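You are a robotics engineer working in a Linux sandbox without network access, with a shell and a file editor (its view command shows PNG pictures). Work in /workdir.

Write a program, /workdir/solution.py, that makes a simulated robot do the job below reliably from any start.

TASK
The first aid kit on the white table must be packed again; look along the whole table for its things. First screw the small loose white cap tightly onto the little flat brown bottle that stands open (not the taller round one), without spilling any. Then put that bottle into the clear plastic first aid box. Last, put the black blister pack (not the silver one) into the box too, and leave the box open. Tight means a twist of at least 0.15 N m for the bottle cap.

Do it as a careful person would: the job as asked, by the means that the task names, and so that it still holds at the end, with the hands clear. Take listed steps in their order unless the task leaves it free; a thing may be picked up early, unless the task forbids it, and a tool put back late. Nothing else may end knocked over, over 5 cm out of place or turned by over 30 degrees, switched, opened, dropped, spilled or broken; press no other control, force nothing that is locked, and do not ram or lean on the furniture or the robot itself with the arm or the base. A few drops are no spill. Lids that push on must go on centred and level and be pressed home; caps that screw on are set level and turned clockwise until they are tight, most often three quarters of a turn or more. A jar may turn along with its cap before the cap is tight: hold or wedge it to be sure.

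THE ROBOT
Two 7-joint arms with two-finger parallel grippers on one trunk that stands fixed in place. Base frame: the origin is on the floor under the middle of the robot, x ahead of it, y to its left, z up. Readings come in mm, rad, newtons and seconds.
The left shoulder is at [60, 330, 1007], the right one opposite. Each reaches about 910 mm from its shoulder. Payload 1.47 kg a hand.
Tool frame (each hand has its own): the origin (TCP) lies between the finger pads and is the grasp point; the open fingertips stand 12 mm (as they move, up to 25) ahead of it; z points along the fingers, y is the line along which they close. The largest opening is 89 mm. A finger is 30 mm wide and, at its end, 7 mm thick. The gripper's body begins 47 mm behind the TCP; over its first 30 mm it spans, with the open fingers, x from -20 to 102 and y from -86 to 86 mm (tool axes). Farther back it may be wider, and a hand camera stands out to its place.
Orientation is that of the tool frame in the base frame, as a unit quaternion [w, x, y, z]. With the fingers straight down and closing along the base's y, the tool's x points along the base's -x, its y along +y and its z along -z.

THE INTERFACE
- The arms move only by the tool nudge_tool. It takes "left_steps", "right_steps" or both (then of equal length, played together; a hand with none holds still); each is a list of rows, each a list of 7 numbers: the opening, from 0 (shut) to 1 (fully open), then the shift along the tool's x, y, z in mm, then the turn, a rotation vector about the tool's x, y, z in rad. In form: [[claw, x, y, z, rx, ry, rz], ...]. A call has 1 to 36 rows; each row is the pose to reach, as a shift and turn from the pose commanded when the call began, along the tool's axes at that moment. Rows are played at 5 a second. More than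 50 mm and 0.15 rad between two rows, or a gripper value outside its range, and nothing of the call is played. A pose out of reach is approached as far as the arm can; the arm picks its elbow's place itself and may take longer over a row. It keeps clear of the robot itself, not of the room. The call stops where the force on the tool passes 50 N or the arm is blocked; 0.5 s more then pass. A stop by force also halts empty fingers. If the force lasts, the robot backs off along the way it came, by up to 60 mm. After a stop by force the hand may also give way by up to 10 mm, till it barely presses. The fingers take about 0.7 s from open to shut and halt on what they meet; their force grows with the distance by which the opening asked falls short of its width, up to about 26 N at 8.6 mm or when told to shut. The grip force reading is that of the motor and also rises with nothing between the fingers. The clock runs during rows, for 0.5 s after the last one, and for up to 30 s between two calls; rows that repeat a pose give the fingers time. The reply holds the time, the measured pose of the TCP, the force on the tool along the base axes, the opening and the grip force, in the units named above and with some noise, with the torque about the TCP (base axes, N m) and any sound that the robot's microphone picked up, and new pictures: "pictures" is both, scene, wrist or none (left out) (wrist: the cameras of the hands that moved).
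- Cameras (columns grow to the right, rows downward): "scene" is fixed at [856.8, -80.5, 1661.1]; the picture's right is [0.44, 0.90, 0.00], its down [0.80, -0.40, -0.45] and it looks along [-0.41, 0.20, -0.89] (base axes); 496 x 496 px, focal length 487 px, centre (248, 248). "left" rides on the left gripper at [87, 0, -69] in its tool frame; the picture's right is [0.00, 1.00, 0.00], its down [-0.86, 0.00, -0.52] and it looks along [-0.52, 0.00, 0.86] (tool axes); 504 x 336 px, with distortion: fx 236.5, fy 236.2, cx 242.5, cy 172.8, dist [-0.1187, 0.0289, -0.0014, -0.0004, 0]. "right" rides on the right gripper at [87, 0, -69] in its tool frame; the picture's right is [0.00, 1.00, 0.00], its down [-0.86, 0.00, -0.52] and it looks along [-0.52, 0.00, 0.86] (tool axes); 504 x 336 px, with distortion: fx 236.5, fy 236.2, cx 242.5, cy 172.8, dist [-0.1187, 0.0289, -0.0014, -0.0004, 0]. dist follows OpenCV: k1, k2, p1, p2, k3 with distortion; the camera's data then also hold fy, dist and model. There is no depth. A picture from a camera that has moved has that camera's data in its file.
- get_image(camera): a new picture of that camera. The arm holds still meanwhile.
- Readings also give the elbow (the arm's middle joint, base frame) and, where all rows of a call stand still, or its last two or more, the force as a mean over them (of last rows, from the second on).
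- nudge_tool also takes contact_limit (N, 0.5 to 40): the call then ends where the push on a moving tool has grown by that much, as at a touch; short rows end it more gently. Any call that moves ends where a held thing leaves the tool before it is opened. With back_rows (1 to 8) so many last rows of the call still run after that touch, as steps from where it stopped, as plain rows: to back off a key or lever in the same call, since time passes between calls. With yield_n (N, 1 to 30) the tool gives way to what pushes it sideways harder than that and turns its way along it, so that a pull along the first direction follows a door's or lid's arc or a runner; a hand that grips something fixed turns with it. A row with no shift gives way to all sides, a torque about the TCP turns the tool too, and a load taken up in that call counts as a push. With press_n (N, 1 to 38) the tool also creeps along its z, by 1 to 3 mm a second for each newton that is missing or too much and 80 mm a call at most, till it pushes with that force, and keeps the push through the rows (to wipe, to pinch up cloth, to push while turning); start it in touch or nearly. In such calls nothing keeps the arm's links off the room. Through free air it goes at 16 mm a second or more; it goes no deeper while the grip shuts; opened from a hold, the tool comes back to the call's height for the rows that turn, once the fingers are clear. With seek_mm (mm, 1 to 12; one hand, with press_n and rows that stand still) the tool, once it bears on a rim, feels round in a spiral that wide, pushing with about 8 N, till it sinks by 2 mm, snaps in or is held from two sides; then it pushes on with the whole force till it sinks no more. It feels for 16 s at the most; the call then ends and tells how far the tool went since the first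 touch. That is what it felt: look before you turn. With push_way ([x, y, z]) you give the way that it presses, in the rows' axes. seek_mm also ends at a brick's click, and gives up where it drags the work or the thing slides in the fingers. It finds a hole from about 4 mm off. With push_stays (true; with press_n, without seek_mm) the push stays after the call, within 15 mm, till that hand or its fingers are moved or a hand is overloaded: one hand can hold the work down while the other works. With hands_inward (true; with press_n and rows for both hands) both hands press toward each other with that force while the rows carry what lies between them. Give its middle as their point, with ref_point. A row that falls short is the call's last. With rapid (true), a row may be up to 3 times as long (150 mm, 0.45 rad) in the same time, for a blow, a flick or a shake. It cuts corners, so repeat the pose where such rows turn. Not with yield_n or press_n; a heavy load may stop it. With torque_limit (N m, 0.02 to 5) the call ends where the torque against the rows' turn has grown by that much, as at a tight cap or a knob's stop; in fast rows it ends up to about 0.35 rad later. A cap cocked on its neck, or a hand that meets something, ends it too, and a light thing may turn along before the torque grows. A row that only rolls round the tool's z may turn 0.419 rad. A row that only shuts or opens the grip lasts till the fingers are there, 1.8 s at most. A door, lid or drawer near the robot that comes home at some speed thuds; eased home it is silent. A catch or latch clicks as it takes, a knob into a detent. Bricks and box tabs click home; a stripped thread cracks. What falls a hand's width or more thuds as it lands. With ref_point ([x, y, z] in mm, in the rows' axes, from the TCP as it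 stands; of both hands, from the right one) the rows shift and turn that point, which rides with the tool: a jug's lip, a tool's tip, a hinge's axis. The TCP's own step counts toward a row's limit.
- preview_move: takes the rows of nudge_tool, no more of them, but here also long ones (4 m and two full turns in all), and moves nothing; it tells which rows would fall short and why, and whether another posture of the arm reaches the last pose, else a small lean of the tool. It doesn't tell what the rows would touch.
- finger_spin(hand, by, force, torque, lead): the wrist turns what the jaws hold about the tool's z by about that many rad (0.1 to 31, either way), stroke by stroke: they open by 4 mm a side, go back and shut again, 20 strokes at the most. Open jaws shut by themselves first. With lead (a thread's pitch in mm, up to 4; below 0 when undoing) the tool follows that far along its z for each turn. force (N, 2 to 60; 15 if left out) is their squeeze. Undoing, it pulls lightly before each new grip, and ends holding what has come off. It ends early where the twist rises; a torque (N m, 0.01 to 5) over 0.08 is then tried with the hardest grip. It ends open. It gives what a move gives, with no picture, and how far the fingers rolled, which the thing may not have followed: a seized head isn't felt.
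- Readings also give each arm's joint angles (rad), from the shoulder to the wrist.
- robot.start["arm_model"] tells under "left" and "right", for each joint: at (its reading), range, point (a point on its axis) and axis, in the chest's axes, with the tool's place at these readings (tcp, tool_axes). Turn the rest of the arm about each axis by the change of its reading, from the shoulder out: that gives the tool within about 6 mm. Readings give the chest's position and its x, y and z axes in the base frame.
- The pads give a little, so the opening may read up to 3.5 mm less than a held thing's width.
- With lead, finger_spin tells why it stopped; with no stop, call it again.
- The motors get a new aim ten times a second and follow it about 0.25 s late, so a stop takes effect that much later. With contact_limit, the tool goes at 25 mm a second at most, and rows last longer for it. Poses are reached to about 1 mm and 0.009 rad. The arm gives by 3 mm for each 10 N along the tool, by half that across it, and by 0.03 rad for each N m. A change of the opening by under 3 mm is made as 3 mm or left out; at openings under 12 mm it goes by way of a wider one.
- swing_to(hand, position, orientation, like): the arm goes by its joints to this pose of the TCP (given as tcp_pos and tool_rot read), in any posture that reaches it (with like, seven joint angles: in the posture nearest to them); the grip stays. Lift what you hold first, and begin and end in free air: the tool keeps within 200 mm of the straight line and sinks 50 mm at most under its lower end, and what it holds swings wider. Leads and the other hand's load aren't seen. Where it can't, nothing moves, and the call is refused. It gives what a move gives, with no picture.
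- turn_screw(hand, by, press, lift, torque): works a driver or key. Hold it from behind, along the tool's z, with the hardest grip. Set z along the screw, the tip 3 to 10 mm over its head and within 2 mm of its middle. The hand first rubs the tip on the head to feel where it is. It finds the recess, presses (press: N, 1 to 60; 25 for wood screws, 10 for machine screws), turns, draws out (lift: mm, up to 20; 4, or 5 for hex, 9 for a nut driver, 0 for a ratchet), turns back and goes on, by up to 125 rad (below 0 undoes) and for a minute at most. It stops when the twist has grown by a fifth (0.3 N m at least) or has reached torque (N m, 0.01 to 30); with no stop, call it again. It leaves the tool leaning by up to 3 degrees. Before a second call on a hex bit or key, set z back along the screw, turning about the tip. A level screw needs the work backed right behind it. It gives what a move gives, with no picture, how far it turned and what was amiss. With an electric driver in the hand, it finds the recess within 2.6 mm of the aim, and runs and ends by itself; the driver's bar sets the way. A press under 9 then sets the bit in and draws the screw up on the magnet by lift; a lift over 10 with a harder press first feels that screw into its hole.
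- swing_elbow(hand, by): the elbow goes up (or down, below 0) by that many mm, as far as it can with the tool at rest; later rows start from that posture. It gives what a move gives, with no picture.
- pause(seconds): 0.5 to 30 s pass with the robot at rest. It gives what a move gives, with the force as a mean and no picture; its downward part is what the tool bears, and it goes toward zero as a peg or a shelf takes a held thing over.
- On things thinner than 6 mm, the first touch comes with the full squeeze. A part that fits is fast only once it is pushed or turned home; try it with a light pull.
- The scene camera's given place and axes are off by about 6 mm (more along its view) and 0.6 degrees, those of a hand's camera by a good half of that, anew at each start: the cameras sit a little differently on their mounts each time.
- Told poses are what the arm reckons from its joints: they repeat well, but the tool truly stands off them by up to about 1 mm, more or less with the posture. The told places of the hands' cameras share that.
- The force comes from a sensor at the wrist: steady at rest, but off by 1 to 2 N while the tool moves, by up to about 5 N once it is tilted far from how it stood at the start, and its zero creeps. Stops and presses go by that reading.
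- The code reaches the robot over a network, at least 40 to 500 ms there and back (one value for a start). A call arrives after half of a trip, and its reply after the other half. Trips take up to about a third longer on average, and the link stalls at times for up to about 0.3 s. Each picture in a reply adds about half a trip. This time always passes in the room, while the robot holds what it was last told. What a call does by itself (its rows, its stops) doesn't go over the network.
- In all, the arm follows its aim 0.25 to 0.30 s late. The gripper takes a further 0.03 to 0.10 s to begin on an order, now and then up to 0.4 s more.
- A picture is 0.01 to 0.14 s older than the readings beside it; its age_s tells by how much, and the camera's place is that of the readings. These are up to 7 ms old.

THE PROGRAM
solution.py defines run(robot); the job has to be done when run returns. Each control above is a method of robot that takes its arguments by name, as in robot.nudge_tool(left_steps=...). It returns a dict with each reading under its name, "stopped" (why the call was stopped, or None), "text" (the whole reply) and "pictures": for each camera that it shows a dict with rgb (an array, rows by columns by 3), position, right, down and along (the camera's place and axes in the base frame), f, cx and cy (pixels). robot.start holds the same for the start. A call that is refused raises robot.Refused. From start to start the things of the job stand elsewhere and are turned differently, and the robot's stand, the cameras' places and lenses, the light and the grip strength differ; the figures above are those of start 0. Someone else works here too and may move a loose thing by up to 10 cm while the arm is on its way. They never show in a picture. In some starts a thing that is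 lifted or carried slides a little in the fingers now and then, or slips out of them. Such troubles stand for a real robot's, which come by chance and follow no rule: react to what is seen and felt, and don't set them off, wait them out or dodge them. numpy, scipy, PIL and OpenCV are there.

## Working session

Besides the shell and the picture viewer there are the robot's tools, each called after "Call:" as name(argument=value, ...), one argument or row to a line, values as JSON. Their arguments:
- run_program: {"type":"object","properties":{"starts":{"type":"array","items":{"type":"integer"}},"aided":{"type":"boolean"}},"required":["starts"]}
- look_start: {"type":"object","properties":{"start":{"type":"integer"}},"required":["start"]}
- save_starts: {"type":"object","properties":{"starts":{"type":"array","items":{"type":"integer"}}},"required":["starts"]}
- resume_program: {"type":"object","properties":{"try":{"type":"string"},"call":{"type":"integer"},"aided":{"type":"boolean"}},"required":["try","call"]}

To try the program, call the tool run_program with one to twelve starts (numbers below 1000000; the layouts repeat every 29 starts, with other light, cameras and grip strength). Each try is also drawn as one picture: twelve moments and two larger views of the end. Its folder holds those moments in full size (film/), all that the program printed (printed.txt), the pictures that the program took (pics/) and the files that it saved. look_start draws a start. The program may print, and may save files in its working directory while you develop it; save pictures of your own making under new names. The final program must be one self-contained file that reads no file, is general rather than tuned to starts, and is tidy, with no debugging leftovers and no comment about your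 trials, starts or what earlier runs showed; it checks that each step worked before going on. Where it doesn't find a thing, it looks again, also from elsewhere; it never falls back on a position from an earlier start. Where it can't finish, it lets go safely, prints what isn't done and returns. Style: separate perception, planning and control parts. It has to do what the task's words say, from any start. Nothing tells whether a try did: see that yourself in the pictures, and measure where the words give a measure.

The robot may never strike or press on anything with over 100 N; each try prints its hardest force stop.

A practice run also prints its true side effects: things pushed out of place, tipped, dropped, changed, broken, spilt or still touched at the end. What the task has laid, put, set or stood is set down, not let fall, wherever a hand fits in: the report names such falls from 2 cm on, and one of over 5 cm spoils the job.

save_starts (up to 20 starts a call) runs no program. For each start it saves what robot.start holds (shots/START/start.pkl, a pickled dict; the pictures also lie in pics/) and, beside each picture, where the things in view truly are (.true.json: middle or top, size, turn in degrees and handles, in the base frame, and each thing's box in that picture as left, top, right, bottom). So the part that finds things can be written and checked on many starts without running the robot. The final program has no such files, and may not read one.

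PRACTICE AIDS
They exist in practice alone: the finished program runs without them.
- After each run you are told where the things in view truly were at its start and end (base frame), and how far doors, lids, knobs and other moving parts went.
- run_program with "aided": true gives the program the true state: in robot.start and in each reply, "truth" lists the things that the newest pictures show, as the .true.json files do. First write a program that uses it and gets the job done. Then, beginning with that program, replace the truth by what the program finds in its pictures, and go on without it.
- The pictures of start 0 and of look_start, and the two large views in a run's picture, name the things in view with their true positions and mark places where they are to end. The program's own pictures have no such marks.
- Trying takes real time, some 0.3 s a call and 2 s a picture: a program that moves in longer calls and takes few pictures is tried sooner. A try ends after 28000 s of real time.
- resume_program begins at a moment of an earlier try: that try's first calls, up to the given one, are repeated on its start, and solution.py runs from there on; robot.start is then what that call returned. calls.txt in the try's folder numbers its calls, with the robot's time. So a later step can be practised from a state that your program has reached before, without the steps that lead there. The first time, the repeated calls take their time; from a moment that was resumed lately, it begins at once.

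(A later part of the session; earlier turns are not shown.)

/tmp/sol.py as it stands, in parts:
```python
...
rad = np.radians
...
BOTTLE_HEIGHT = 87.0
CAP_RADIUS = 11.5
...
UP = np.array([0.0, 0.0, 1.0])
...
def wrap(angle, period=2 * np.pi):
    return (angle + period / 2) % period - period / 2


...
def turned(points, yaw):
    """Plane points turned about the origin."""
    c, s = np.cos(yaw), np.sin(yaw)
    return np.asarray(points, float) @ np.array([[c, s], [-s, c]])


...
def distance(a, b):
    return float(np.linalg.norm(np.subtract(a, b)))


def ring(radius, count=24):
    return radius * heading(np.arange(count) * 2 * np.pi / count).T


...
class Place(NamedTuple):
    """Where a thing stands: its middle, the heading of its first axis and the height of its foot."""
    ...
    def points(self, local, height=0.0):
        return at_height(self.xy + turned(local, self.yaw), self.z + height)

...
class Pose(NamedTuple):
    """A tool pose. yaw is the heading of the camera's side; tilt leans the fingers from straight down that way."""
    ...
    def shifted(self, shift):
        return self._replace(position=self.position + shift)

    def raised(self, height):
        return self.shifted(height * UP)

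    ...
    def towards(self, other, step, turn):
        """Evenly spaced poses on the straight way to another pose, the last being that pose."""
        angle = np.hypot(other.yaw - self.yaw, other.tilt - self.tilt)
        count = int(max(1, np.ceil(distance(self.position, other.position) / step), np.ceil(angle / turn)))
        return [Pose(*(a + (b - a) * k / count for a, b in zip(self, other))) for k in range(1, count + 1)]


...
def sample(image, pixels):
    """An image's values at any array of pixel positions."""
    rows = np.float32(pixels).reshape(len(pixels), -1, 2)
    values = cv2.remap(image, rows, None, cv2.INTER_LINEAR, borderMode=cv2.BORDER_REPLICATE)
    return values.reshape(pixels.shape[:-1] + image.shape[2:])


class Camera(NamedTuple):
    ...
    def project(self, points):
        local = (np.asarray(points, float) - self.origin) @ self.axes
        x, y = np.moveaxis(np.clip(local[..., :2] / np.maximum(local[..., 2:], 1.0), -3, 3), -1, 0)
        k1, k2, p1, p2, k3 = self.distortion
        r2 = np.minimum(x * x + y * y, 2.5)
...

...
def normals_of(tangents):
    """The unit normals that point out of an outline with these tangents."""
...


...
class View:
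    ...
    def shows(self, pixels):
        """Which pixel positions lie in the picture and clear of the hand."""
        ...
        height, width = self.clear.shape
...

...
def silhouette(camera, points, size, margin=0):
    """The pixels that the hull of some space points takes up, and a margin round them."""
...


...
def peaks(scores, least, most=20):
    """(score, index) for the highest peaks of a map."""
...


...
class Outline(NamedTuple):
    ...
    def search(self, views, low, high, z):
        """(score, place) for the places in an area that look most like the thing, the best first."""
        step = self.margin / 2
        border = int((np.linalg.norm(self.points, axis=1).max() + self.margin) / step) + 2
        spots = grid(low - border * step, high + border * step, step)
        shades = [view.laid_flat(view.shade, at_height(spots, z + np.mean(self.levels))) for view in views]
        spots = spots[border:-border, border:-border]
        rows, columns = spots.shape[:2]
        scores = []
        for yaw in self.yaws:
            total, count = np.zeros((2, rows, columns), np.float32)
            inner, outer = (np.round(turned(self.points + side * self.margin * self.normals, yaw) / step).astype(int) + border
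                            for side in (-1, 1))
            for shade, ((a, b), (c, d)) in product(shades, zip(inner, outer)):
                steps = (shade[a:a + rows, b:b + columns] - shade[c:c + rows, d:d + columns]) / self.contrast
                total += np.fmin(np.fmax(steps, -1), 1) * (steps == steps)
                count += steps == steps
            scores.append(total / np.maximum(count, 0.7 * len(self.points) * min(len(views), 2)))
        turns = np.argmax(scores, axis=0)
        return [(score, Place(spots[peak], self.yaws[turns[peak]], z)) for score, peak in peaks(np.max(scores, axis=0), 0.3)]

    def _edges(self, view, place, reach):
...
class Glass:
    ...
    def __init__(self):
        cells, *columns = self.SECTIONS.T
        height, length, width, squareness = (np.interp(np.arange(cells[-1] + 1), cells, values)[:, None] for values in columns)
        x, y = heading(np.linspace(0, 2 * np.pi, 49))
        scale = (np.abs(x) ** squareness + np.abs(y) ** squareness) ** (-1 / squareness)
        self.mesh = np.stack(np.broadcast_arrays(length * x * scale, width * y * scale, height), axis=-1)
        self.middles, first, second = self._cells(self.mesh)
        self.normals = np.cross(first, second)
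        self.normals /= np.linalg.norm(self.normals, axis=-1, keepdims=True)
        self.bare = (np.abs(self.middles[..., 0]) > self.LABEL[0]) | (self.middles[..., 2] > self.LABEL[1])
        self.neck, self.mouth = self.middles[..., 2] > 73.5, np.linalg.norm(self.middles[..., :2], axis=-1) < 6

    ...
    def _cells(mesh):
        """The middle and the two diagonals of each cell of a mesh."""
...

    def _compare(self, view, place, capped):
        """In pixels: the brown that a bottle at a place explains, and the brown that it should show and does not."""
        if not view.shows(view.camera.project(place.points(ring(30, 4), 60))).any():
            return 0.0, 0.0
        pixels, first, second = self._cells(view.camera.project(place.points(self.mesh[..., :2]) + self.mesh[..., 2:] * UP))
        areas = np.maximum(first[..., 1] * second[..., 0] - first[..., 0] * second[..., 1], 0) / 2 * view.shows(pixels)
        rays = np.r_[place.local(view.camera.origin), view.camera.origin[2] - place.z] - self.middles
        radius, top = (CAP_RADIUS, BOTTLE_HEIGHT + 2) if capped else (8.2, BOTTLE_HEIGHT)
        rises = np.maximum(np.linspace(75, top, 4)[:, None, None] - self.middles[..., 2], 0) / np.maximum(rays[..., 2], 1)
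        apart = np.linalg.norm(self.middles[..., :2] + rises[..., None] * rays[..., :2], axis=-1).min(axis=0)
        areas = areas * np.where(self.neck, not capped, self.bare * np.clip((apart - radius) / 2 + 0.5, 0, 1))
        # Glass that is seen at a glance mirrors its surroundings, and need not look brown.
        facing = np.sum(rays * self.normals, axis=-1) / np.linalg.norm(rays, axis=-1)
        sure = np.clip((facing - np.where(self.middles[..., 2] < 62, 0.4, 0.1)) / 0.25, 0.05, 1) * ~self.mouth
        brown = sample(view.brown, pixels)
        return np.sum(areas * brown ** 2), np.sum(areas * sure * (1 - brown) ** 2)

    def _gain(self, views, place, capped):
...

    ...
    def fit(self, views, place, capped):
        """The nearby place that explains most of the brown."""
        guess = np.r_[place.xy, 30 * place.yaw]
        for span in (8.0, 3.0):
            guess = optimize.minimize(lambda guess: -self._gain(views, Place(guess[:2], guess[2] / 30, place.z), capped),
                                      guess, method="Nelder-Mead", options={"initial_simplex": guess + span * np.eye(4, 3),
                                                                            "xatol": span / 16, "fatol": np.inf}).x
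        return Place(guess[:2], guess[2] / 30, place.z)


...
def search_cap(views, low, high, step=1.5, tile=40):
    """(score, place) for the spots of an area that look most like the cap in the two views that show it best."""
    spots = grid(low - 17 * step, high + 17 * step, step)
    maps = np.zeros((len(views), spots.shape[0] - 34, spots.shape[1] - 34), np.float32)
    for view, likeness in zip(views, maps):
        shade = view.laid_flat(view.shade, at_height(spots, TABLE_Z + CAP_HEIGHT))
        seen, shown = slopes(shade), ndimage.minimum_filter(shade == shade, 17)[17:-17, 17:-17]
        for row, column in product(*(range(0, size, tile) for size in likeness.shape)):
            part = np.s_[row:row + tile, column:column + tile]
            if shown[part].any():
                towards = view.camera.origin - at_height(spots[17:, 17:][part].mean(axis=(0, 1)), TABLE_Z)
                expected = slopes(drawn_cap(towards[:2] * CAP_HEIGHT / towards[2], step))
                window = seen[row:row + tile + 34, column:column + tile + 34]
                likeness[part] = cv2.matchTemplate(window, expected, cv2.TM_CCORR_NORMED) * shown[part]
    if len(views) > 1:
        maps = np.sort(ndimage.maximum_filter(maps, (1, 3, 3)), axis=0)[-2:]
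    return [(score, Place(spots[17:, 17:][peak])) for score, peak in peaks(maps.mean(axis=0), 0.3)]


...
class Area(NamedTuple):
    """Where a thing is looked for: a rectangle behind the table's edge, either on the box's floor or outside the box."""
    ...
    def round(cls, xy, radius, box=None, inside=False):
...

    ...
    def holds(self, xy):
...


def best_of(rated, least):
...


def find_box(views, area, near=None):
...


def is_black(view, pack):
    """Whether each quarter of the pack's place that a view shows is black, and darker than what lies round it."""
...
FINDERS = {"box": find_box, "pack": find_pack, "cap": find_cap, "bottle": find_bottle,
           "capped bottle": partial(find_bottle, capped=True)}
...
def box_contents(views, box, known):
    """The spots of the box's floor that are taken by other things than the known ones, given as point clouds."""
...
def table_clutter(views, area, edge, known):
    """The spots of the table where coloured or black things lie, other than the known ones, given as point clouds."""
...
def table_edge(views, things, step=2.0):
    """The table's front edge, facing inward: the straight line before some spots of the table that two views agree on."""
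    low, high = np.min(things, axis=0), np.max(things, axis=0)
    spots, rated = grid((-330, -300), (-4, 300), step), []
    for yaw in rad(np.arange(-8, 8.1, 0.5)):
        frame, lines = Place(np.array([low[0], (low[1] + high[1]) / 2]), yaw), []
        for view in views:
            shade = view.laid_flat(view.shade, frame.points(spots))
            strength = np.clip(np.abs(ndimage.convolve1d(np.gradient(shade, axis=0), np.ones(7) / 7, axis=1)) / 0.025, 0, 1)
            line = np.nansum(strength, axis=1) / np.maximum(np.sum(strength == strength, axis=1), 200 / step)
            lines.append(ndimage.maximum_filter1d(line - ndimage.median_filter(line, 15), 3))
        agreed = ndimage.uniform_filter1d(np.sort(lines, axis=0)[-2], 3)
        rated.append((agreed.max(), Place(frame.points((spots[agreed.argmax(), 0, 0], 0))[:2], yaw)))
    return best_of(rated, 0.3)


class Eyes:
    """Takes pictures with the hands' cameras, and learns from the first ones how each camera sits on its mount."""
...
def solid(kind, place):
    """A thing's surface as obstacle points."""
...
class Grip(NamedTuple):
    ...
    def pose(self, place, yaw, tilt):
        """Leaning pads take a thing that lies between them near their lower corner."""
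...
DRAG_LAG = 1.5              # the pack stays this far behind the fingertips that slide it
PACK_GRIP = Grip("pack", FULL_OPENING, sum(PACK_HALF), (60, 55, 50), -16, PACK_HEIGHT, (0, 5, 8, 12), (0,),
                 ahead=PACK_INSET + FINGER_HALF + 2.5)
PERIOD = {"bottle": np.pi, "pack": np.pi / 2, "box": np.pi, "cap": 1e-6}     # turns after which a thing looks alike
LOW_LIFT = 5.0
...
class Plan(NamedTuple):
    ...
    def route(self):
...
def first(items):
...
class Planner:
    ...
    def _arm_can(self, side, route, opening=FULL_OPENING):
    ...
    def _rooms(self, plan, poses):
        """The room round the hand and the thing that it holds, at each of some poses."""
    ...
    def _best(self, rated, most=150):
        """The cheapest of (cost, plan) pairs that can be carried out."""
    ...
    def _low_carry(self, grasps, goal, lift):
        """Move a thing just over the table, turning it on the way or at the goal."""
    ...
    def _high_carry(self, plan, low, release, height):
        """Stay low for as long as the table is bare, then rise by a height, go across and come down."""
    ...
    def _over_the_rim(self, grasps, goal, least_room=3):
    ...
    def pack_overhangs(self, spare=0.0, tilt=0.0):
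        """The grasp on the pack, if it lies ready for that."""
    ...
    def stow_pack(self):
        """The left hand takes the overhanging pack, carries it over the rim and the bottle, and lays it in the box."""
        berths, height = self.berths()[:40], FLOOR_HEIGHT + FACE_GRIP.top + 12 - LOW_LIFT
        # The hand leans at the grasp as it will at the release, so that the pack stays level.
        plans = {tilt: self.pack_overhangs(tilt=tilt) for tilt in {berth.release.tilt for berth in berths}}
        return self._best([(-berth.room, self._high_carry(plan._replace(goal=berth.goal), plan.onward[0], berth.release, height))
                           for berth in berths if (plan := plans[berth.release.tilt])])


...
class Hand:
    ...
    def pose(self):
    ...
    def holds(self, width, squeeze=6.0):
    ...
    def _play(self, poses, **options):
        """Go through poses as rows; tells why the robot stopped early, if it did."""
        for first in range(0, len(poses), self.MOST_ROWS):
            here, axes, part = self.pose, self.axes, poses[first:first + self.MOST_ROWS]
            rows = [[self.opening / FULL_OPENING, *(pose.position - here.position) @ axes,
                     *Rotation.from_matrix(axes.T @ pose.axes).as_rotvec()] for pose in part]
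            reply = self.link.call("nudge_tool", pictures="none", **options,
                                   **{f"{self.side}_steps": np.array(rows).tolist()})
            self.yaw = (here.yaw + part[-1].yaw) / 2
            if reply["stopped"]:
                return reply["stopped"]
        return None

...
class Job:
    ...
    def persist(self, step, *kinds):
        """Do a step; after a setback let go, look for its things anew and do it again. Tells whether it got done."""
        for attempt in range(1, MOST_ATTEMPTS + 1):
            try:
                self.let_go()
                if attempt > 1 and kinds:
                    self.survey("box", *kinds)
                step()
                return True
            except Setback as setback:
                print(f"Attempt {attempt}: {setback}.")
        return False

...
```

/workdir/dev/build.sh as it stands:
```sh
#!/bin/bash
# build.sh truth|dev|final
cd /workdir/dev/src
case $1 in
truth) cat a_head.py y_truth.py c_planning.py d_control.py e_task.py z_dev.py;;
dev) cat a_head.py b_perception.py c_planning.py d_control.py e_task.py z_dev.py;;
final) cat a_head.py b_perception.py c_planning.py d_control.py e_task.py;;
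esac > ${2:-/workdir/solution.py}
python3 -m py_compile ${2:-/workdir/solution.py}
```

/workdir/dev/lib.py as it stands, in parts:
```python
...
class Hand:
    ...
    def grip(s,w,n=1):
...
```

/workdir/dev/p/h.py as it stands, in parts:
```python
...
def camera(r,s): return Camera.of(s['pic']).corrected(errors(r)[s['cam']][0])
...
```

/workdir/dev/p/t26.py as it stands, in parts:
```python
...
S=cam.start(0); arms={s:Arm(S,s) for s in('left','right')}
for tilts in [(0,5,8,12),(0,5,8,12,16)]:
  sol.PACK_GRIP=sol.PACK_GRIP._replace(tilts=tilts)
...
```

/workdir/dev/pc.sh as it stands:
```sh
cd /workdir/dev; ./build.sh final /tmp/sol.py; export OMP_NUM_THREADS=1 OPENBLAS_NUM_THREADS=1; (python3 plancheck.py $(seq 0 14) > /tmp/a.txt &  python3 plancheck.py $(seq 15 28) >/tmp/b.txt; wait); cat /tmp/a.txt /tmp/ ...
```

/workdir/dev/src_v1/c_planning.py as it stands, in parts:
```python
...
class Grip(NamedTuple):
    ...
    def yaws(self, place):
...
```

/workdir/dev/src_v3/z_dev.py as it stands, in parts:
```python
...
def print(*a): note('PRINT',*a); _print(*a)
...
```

```bash
cd /workdir/dev; python3 - <<'E'
p='src/c_planning.py'; s=open(p).read()
s=s.replace('''        # The hand leans at the grasp as it will at the release, so that the pack stays level.
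        plans = {tilt: self.pack_overhangs(tilt=tilt) for tilt in {berth.release.tilt for berth in berths}}
''','''        # As far as it can, the hand leans at the grasp as it will at the release, so that the pack stays level.
        plans = {tilt: first(self.pack_overhangs(tilt=part * tilt) for part in (1, 0.5, 0))
                 for tilt in {berth.release.tilt for berth in berths}}
''')
s=s.replace('(0, 5, 8, 12), (0,),','(0, 5, 8, 12, 16), (0,),')
open(p,'w').write(s)
p='src/e_task.py'; s=open(p).read()
s=s.replace('''            except Setback as setback:
''','''            except (Setback, ValueError, cv2.error) as setback:     # the latter two: a picture that cannot be fitted
''')
open(p,'w').write(s)
E
./build.sh final /tmp/sol.py; sed -i 's/for tilts in \[(0,5,8,12),(0,5,8,12,16)\]/for tilts in [(0,5,8,12,16)]/' p/t26.py; python3 p/t26.py; awk 'length>124{print FILENAME": "FNR": "length}' src/[a-e]*.py
```

```text
(0, 5, 8, 12, 16) (786, 161) | B l w28/44 y-64 t22>y1 n5 38 | D l w24/4 y2 t0>y-15 n2 | P l w62/-16 y0 t4>y1 t8 n5 13 2.6 8.0
(0, 5, 8, 12, 16) (736, 161) | B l w28/34 y-64 t12>y1 n5 93 | D l w24/4 y2 t0>y-15 n2 | P l w62/-16 y0 t0>y1 n5 9 4.0 0.0
(0, 5, 8, 12, 16) (836, 261) | B l w28/44 y-64 t22>y1 n5 18 | D l w24/4 y2 t0>y-15 n2 | P None 10 1.8 16.0
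(0, 5, 8, 12, 16) (736, 111) | B l w28/34 y-64 t22>y1 n5 79 | D l w24/4 y2 t0>y-15 n2 | P l w62/-16 y0 t0>y1 n5 10 3.0 0.0
(0, 5, 8, 12, 16) (486, 211) | B l w28/34 y-64 t0>y1 n5 96 | D l w24/4 y2 t0>y-15 n2 | D l w24/4 y-45 t0>y-45 n2 | P l w62/-16 y0 t0>y1 n5 12 4.0 0.0
(0, 5, 8, 12, 16) (686, 311) | B l w28/34 y-64 t0>y1 n5 96 | D l w24/4 y2 t0>y-15 n2 | P l w62/-16 y0 t0>y1 n5 16 4.0 0.0
src/b_perception.py: 116: 125
src/b_perception.py: 184: 126
src/b_perception.py: 192: 125
src/b_perception.py: 216: 127
src/b_perception.py: 238: 125
src/b_perception.py: 244: 127
src/b_perception.py: 300: 125
src/b_perception.py: 418: 129
src/b_perception.py: 429: 125
src/c_planning.py: 319: 125
src/c_planning.py: 386: 128
src/c_planning.py: 512: 125
src/c_planning.py: 590: 129
```

```bash
cd /workdir/dev; sed -i 's/(0, 5, 8, 12, 16), (0,),/(0, 5, 8, 12), (0,),/' src/c_planning.py; awk 'length>120{print FILENAME":"FNR":"$0}' src/[a-e]*.py | sed 's/^src\///'
```

```text
b_perception.py:54:    profile = np.mean([sample(image, (pixels + aside * normals_of(normals))[:, None] + steps[:, None] * normals[:, None])
b_perception.py:116:        return np.all([self.clear] + [~silhouette(self.camera, cloud, self.clear.shape, margin) for cloud in clouds], axis=0)
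b_perception.py:170:        points = normals * half + normals[:, ::-1] * np.subtract(half, corner) * np.tile(np.linspace(-1, 1, 8), 4)[:, None]
b_perception.py:184:            inner, outer = (np.round(turned(self.points + side * self.margin * self.normals, yaw) / step).astype(int) + border
b_perception.py:192:        return [(score, Place(spots[peak], self.yaws[turns[peak]], z)) for score, peak in peaks(np.max(scores, axis=0), 0.3)]
b_perception.py:195:        """The outline's points that a view shows: their heights, and the pixels, normals and strengths of their edges."""
b_perception.py:216:                return np.concatenate([np.sum((view.camera.project(points + heights[:, None] * UP) - pixels) * normals, axis=1)
b_perception.py:238:    SECTIONS = np.array([(0, 1, 24.2, 12.5, 5), (12, 60, 25.5, 13.3, 5), (15, 63.5, 24.5, 12.5, 5), (20, 70, 20.5, 8.5, 3.8),
b_perception.py:244:        height, length, width, squareness = (np.interp(np.arange(cells[-1] + 1), cells, values)[:, None] for values in columns)
b_perception.py:264:        pixels, first, second = self._cells(view.camera.project(place.points(self.mesh[..., :2]) + self.mesh[..., 2:] * UP))
b_perception.py:268:        rises = np.maximum(np.linspace(75, top, 4)[:, None, None] - self.middles[..., 2], 0) / np.maximum(rays[..., 2], 1)
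b_perception.py:300:        return max((Place(xy + shift, yaw, z) for shift in [np.zeros(2), *ring(9, 5)] for yaw in rad(np.arange(0, 180, 36))),
b_perception.py:307:            guess = optimize.minimize(lambda guess: -self._gain(views, Place(guess[:2], guess[2] / 30, place.z), capped),
b_perception.py:308:                                      guess, method="Nelder-Mead", options={"initial_simplex": guess + span * np.eye(4, 3),
b_perception.py:367:    """Where a thing is looked for: a rectangle behind the table's edge, either on the box's floor or outside the box."""
b_perception.py:418:    fits = [(support, place) for support, place in fits if area.holds(place.xy) and any(is_black(view, place) for view in views)]
b_perception.py:429:    place = best_of([(score, place) for score, place in search_cap(views, area.low, area.high) if area.holds(place.xy)], 0.6)
b_perception.py:482:            other = (shade > 0.55) | (shade < -0.45) | ((np.abs(warmth - np.median(warmth[floor])) > 0.07) & (shade < 0.2))
b_perception.py:499:    """The table's front edge, facing inward: the straight line before some spots of the table that two views agree on."""
b_perception.py:506:            strength = np.clip(np.abs(ndimage.convolve1d(np.gradient(shade, axis=0), np.ones(7) / 7, axis=1)) / 0.025, 0, 1)
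c_planning.py:275:        return self._replace(place=self.place._replace(xy=self.place.xy + shift), grasp=self.grasp.shifted(np.r_[shift, 0]))
c_planning.py:279:    """Whether the pack lies far enough over the table's edge, and square enough, to be taken (mm and degrees to spare)."""
c_planning.py:319:        return all(room > 4 for room in self._rooms(plan, way)) and self._arm_can(plan.side, plan.route(), plan.grip.opening)
c_planning.py:386:                way = [plan.grip.pose(goal._replace(xy=xy), yaw, release.tilt) for xy in corners + late * [goal.xy]] + [release]
c_planning.py:435:        """Whether the right hand can come down at a spot while the left one holds the bottle, with its wrist out behind."""
c_planning.py:441:        """A place where the bottle can be held and capped even if it stands a little askew, beside the cap if possible."""
c_planning.py:512:                plan = first(self._low_carry(options, goal, LOW_LIFT) if inside else self._over_the_rim(options, goal, least)
c_planning.py:590:        return self._best([(-berth.room, self._high_carry(plan._replace(goal=berth.goal), plan.onward[0], berth.release, height))
d_control.py:162:        stop = self._play([pose for a, b in zip(way, way[1:]) for pose in a.towards(b, 6, 0.04)] + way[-1:] * 2, press_n=4)
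e_task.py:14:            [("left", (640, 300, 1060)), ("left", (520, 60, 1060)), ("left", (410, 90, 1000)), ("left", (440, 350, 1060)),
e_task.py:29:        self.holding = {}           # by side: the plan under which a thing is carried; None for one held where it stands
e_task.py:84:        return bool(seen) and distance(seen.xy, known.xy) < 8 and abs(wrap(seen.yaw - known.yaw, PERIOD[kind])) < rad(12)
```

```bash
cd /workdir/dev; cp -r src src_v4; ./build.sh final /tmp/sol_before.py; python3 - <<'E'
def sub(p,pairs):
    s=open(p).read()
    for a,b in pairs:
        assert s.count(a)==1,(p,a,s.count(a))
        s=s.replace(a,b)
    open(p,'w').write(s)
sub('src/b_perception.py',[
('''    profile = np.mean([sample(image, (pixels + aside * normals_of(normals))[:, None] + steps[:, None] * normals[:, None])
                       for aside in (-2, 0, 2)], axis=0)
''','''    across = pixels[:, None] + steps[:, None] * normals[:, None]
    profile = np.mean([sample(image, across + aside * normals_of(normals)[:, None]) for aside in (-2, 0, 2)], axis=0)
'''),
('''        return np.all([self.clear] + [~silhouette(self.camera, cloud, self.clear.shape, margin) for cloud in clouds], axis=0)
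''','''        masks = [~silhouette(self.camera, cloud, self.clear.shape, margin) for cloud in clouds]
        return np.all([self.clear, *masks], axis=0)
'''),
('''        points = normals * half + normals[:, ::-1] * np.subtract(half, corner) * np.tile(np.linspace(-1, 1, 8), 4)[:, None]
        return cls(points, normals, *rest)
''','''        parts = np.tile(np.linspace(-1, 1, 8), 4)[:, None]
        return cls(normals * half + normals[:, ::-1] * np.subtract(half, corner) * parts, normals, *rest)
'''),
('''            inner, outer = (np.round(turned(self.points + side * self.margin * self.normals, yaw) / step).astype(int) + border
                            for side in (-1, 1))
''','''            rims = (turned(self.points + side * self.margin * self.normals, yaw) for side in (-1, 1))
            inner, outer = (np.round(rim / step).astype(int) + border for rim in rims)
'''),
('''        turns = np.argmax(scores, axis=0)
        return [(score, Place(spots[peak], self.yaws[turns[peak]], z)) for score, peak in peaks(np.max(scores, axis=0), 0.3)]
''','''        best, turns = np.max(scores, axis=0), np.argmax(scores, axis=0)
        return [(score, Place(spots[peak], self.yaws[turns[peak]], z)) for score, peak in peaks(best, 0.3)]
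'''),
('''"""The outline's points that a view shows: their heights, and the pixels, normals and strengths of their edges."""''',
 '''"""For the outline's points: their heights; their edges' pixels, normals and strengths; which are in view."""'''),
('''                return np.concatenate([np.sum((view.camera.project(points + heights[:, None] * UP) - pixels) * normals, axis=1)
                                       for view, heights, pixels, normals, _, _ in edges])
''','''                return np.vstack([(view.camera.project(points + heights[:, None] * UP) - pixels) * normals
                                  for view, heights, pixels, normals, _, _ in edges]).sum(axis=1)
'''),
('''    SECTIONS = np.array([(0, 1, 24.2, 12.5, 5), (12, 60, 25.5, 13.3, 5), (15, 63.5, 24.5, 12.5, 5), (20, 70, 20.5, 8.5, 3.8),
                         (25, 73.5, 7.7, 7.7, 2), (29, 87, 7.7, 7.7, 2), (30, 87, 6.2, 6.2, 2), (32, 87, 0.5, 0.5, 2)])
''','''    SECTIONS = np.array([(0, 1, 24.2, 12.5, 5), (12, 60, 25.5, 13.3, 5), (15, 63.5, 24.5, 12.5, 5),
                         (20, 70, 20.5, 8.5, 3.8), (25, 73.5, 7.7, 7.7, 2), (29, 87, 7.7, 7.7, 2),
                         (30, 87, 6.2, 6.2, 2), (32, 87, 0.5, 0.5, 2)])
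'''),
('''        height, length, width, squareness = (np.interp(np.arange(cells[-1] + 1), cells, values)[:, None] for values in columns)
''','''        rows = np.arange(cells[-1] + 1)[:, None]
        height, length, width, squareness = (np.interp(rows, cells, values) for values in columns)
'''),
('''        pixels, first, second = self._cells(view.camera.project(place.points(self.mesh[..., :2]) + self.mesh[..., 2:] * UP))
        areas = np.maximum(first[..., 1] * second[..., 0] - first[..., 0] * second[..., 1], 0) / 2 * view.shows(pixels)
''','''        mesh = place.points(self.mesh[..., :2]) + self.mesh[..., 2:] * UP
        pixels, one, other = self._cells(view.camera.project(mesh))
        areas = np.maximum(one[..., 1] * other[..., 0] - one[..., 0] * other[..., 1], 0) / 2 * view.shows(pixels)
'''),
('''        self.middles, first, second = self._cells(self.mesh)
        self.normals = np.cross(first, second)
''','''        self.middles, *diagonals = self._cells(self.mesh)
        self.normals = np.cross(*diagonals)
'''),
('''        radius, top = (CAP_RADIUS, BOTTLE_HEIGHT + 2) if capped else (8.2, BOTTLE_HEIGHT)
        rises = np.maximum(np.linspace(75, top, 4)[:, None, None] - self.middles[..., 2], 0) / np.maximum(rays[..., 2], 1)
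''','''        # The neck, or the cap on it, hides the glass whose rays to the camera pass through it.
        radius, top = (CAP_RADIUS, BOTTLE_HEIGHT + 2) if capped else (8.2, BOTTLE_HEIGHT)
        levels = np.linspace(75, top, 4)[:, None, None]
        rises = np.maximum(levels - self.middles[..., 2], 0) / np.maximum(rays[..., 2], 1)
'''),
('''        return max((Place(xy + shift, yaw, z) for shift in [np.zeros(2), *ring(9, 5)] for yaw in rad(np.arange(0, 180, 36))),
                   key=lambda place: self._gain(views, place, capped))
''','''        shifts, yaws = [np.zeros(2), *ring(9, 5)], rad(np.arange(0, 180, 36))
        return max((Place(xy + shift, yaw, z) for shift, yaw in product(shifts, yaws)),
                   key=lambda place: self._gain(views, place, capped))
'''),
('''        guess = np.r_[place.xy, 30 * place.yaw]
        for span in (8.0, 3.0):
            guess = optimize.minimize(lambda guess: -self._gain(views, Place(guess[:2], guess[2] / 30, place.z), capped),
                                      guess, method="Nelder-Mead", options={"initial_simplex": guess + span * np.eye(4, 3),
                                                                            "xatol": span / 16, "fatol": np.inf}).x
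        return Place(guess[:2], guess[2] / 30, place.z)
''','''        def placed(values):
            return Place(values[:2], values[2] / 30, place.z)

        guess = np.r_[place.xy, 30 * place.yaw]
        for span in (8.0, 3.0):
            options = {"initial_simplex": guess + span * np.eye(4, 3), "xatol": span / 16, "fatol": np.inf}
            guess = optimize.minimize(lambda values: -self._gain(views, placed(values), capped), guess,
                                      method="Nelder-Mead", options=options).x
        return placed(guess)
'''),
('''"""Where a thing is looked for: a rectangle behind the table's edge, either on the box's floor or outside the box."""''',
 '''"""Where a thing is looked for: a rectangle behind the table's edge, on the box's floor or outside the box."""'''),
('''    fits = [(support, place) for support, place in fits if area.holds(place.xy) and any(is_black(view, place) for view in views)]
''','''    fits = [(support, place) for support, place in fits
            if area.holds(place.xy) and any(is_black(view, place) for view in views)]
'''),
('''    place = best_of([(score, place) for score, place in search_cap(views, area.low, area.high) if area.holds(place.xy)], 0.6)
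''','''    rated = search_cap(views, area.low, area.high)
    place = best_of([(score, place) for score, place in rated if area.holds(place.xy)], 0.6)
'''),
('''            other = (shade > 0.55) | (shade < -0.45) | ((np.abs(warmth - np.median(warmth[floor])) > 0.07) & (shade < 0.2))
''','''            tinted = np.abs(warmth - np.median(warmth[floor])) > 0.07
            other = (shade > 0.55) | (shade < -0.45) | (tinted & (shade < 0.2))
'''),
('''"""The table's front edge, facing inward: the straight line before some spots of the table that two views agree on."""''',
 '''"""The table's front edge, facing inward: the line in front of some spots of it that two views agree on."""'''),
('''            strength = np.clip(np.abs(ndimage.convolve1d(np.gradient(shade, axis=0), np.ones(7) / 7, axis=1)) / 0.025, 0, 1)
''','''            slope = ndimage.convolve1d(np.gradient(shade, axis=0), np.ones(7) / 7, axis=1)
            strength = np.clip(np.abs(slope) / 0.025, 0, 1)
'''),
('''np.sum(strength == strength, axis=1)''','''np.isfinite(strength).sum(axis=1)'''),
('''                total += np.fmin(np.fmax(steps, -1), 1) * (steps == steps)
                count += steps == steps
''','''                seen = np.isfinite(steps)
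                total += np.fmin(np.fmax(steps, -1), 1) * seen
                count += seen
'''),
('''ndimage.minimum_filter(shade == shade, 17)''','''ndimage.minimum_filter(np.isfinite(shade), 17)'''),
])
sub('src/c_planning.py',[
('''        return self._replace(place=self.place._replace(xy=self.place.xy + shift), grasp=self.grasp.shifted(np.r_[shift, 0]))
''','''        return self._replace(place=self.place._replace(xy=self.place.xy + shift),
                             grasp=self.grasp.shifted(np.r_[shift, 0]))
'''),
('''"""Whether the pack lies far enough over the table's edge, and square enough, to be taken (mm and degrees to spare)."""''',
 '''"""Whether the pack lies far and square enough over the table's edge to be taken (mm and degrees to spare)."""'''),
('''        return all(room > 4 for room in self._rooms(plan, way)) and self._arm_can(plan.side, plan.route(), plan.grip.opening)
''','''        return (all(room > 4 for room in self._rooms(plan, way))
                and self._arm_can(plan.side, plan.route(), plan.grip.opening))
'''),
('''                way = [plan.grip.pose(goal._replace(xy=xy), yaw, release.tilt) for xy in corners + late * [goal.xy]] + [release]
                onward = (*(pose.raised(lift) for pose in way), release)
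''','''                way = [plan.grip.pose(goal._replace(xy=xy), yaw, release.tilt) for xy in corners + late * [goal.xy]]
                onward = (*(pose.raised(lift) for pose in [*way, release]), release)
'''),
('''"""Whether the right hand can come down at a spot while the left one holds the bottle, with its wrist out behind."""''',
 '''"""Whether the right hand can come down at a spot, clear of the left hand on the bottle and of its wrist."""'''),
('''"""A place where the bottle can be held and capped even if it stands a little askew, beside the cap if possible."""''',
 '''"""A place where the bottle can be capped even if it stands a little askew; beside the cap if possible."""'''),
('''                plan = first(self._low_carry(options, goal, LOW_LIFT) if inside else self._over_the_rim(options, goal, least)
                             for goal in islice(fitting, 6))
''','''                plan = first(self._low_carry(options, goal, LOW_LIFT) if inside
                             else self._over_the_rim(options, goal, least) for goal in islice(fitting, 6))
'''),
('''        return self._best([(-berth.room, self._high_carry(plan._replace(goal=berth.goal), plan.onward[0], berth.release, height))
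                           for berth in berths if (plan := plans[berth.release.tilt])])
''','''        return self._best([(-room, self._high_carry(plan._replace(goal=goal), plan.onward[0], release, height))
                           for goal, release, room in berths if (plan := plans[release.tilt])])
'''),
])
sub('src/d_control.py',[
('''        stop = self._play([pose for a, b in zip(way, way[1:]) for pose in a.towards(b, 6, 0.04)] + way[-1:] * 2, press_n=4)
''','''        poses = [pose for a, b in zip(way, way[1:]) for pose in a.towards(b, 6, 0.04)]
        stop = self._play(poses + way[-1:] * 2, press_n=4)
'''),
('''        for first in range(0, len(poses), self.MOST_ROWS):
            here, axes, part = self.pose, self.axes, poses[first:first + self.MOST_ROWS]
''','''        for start in range(0, len(poses), self.MOST_ROWS):
            here, axes, part = self.pose, self.axes, poses[start:start + self.MOST_ROWS]
'''),
])
sub('src/e_task.py',[
('''            [("left", (640, 300, 1060)), ("left", (520, 60, 1060)), ("left", (410, 90, 1000)), ("left", (440, 350, 1060)),
             ("right", (620, -30, 1060)), ("right", (680, -450, 1100)), ("right", (500, -520, 1100)),
             ("right", (440, -330, 1060))])
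''','''            [("left", (640, 300, 1060)), ("left", (520, 60, 1060)), ("left", (410, 90, 1000)),
             ("left", (440, 350, 1060)), ("right", (620, -30, 1060)), ("right", (680, -450, 1100)),
             ("right", (500, -520, 1100)), ("right", (440, -330, 1060))])
'''),
('''# by side: the plan under which a thing is carried; None for one held where it stands''','''# by side: the plan under which a thing is carried; None if it is only held'''),
('''        return bool(seen) and distance(seen.xy, known.xy) < 8 and abs(wrap(seen.yaw - known.yaw, PERIOD[kind])) < rad(12)
''','''        return (seen is not None and distance(seen.xy, known.xy) < 8
                and abs(wrap(seen.yaw - known.yaw, PERIOD[kind])) < rad(12))
'''),
])
E
awk 'length>120{print FILENAME":"FNR":"$0}' src/[a-e]*.py; ./build.sh final /tmp/sol.py; cat p/h.py | head -40
```

```text
import sys,os; sys.path.insert(0,'/workdir/dev')
for _f in('a_head','b_perception','c_planning'): exec(compile(open(f'/workdir/dev/src/{_f}.py').read(),_f+'.py','exec'))
import ds
def rot(q): return Rotation.from_quat(np.roll(q,-1)).as_matrix()
_e={}
def errors(r):
    if r not in _e:
        d=ds.load(r); _e[r]={}
        for side in('left','right'):
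            S=[s for s in d['shots'] if s['cam']==side and s['gripper_width']>88][:3]
            im=-np.max([s['pic']['rgb'].mean(2) for s in S],0).astype('f')
            _e[r][side]=mount_error(Camera.of(S[0]['pic']).seen_from(S[0]['tcp_pos'],rot(S[0]['tool_rot'])),im,S[0]['gripper_width'])
    return _e[r]
def camera(r,s): return Camera.of(s['pic']).corrected(errors(r)[s['cam']][0])
TN={'bottle':'antiseptic bottle','cap':'bottle cap','pack':'blister pack','box':'first aid box'}
def tr(s,kind):
    for t in s['truth'] or []:
        if t['name']==TN[kind] and (kind!='pack' or t['centre'][1]>-150): return t
def uniq():
    seen={}
    for r in ds.runs(): seen[r.split('start')[1]]=r
    return list(seen.values())
def crop(img,uv,half,out=128):
    M=np.array([[out/2/half,0,out/2-uv[0]*out/2/half],[0,out/2/half,out/2-uv[1]*out/2/half]])
    return cv2.warpAffine(img,M,(out,out),flags=cv2.INTER_CUBIC)
def norm(rgb):
    return np.clip(rgb/np.percentile(rgb,80)*170,0,255).astype('uint8')
def view(r,s):
    c=camera(r,s); rgb=s['pic']['rgb']
    return View(rgb,c,hand_mask(c.seen_from(s['tcp_pos'],rot(s['tool_rot'])),s['gripper_width'],rgb.shape[:2]))
def tplace(t): return Place(np.array(t['centre'][:2]),rad(t['yaw']),t['foot_top_z'][0])
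def survey(r):
    S=[s for s in ds.load(r)['shots'] if 'survey' in s['tag'] and s['cam']!='scene'][:4]
    T={k:next((tr(s,k) for s in S if tr(s,k)),None) for k in TN}
    return [view(r,s) for s in S],T
def err(p,t,kind):
    per={'bottle':np.pi,'pack':np.pi,'box':np.pi,'cap':1e-6}[kind]
    return np.r_[p.xy-t['centre'][:2],np.degrees(wrap(p.yaw-rad(t['yaw']),per))].round(1)
import time
```

```bash
cd /workdir/dev; cat > p/t27.py <<'E'
import sys,pickle,importlib.util,numpy as np
from scipy.spatial.transform import Rotation
def load(p,n):
    sp=importlib.util.spec_from_file_location(n,p); m=importlib.util.module_from_spec(sp); sys.modules[n]=m; sp.loader.exec_module(m); return m
A,B=load('/tmp/sol_before.py','a'),load('/tmp/sol.py','b')
for r in ('035_start62','035_start79','035_start96'):
    d=pickle.load(open(f'/workdir/runs/{r}/shots.pkl','rb')); res=[]
    for M in(A,B):
        class L:
            def call(s,c,camera): return {'pictures':{camera:s.shot['pic']}}
        class H: pass
        l=L(); e=M.Eyes(l); V=[]
        for s in d['shots']:
            l.shot=s; h=H(); h.side=s['cam']; h.pose=M.Pose(np.array(s['tcp_pos']),0); h.axes=Rotation.from_quat(np.roll(s['tool_rot'],-1)).as_matrix(); h.width=s['gripper_width']; V.append((s['tag'],e.view(h)))
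        v=[x for t,x in V[:6]]; out=[]
        box=M.find_box(v,M.Area(*M.TABLE_AREA)); out+=[*box.xy,box.yaw]; P={'box':box}
        for k in('bottle','cap','pack'): p=P[k]=M.FINDERS[k](v,M.Area(*M.TABLE_AREA,box)); out+=[*p.xy,p.yaw]
        ed=M.table_edge(v,[p.xy for p in P.values()]); out+=[*ed.xy,ed.yaw,len(M.table_clutter(v,M.Area(*M.TABLE_AREA),ed,[M.solid(k,p) for k,p in P.items()]))]
        w=[x for t,x in V[-2:]]; ar=M.Area.round(box.xy,120,box,True)
        for k in('capped bottle','pack'): p=M.FINDERS[k](w,ar); out+=[*p.xy,p.yaw]
        out+=[len(M.box_contents(w,box,[]))]; res.append(np.array(out,float))
    print(r,np.abs(res[0]-res[1]).max(),res[1].round(0))
E
python3 p/t27.py; ./pc.sh 2>&1 | grep -c "P l"
```

```text
035_start62 0.0 [ 636.  211.    0.  747.  -42.    2.  510. -110.    0.  454.  394.    2.
  404.  142.    0.  347.  677.  138.   -0.  662.  213.    0.  790.]
035_start79 0.0 [ 737.  213.    0.  785.  -24.    1.  611. -109.    0.  582.  308.    2.
  506.  100.    0.  350.  776.  139.   -0.  760.  214.   -0.  756.]
035_start96 0.0 [ 536.  209.    0.  632. -173.   -0.  410. -111.    0.  363.  403.    1.
  305.  115.   -0.  407.  575.  136.   -0.  558.  206.    2.  764.]
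29
```

```bash
cd /workdir/dev; ./build.sh final; cp -r src src_v5; grep -n -i "truth\|debug\|open(\|pickle" /workdir/solution.py
```

```text
(no output)
```

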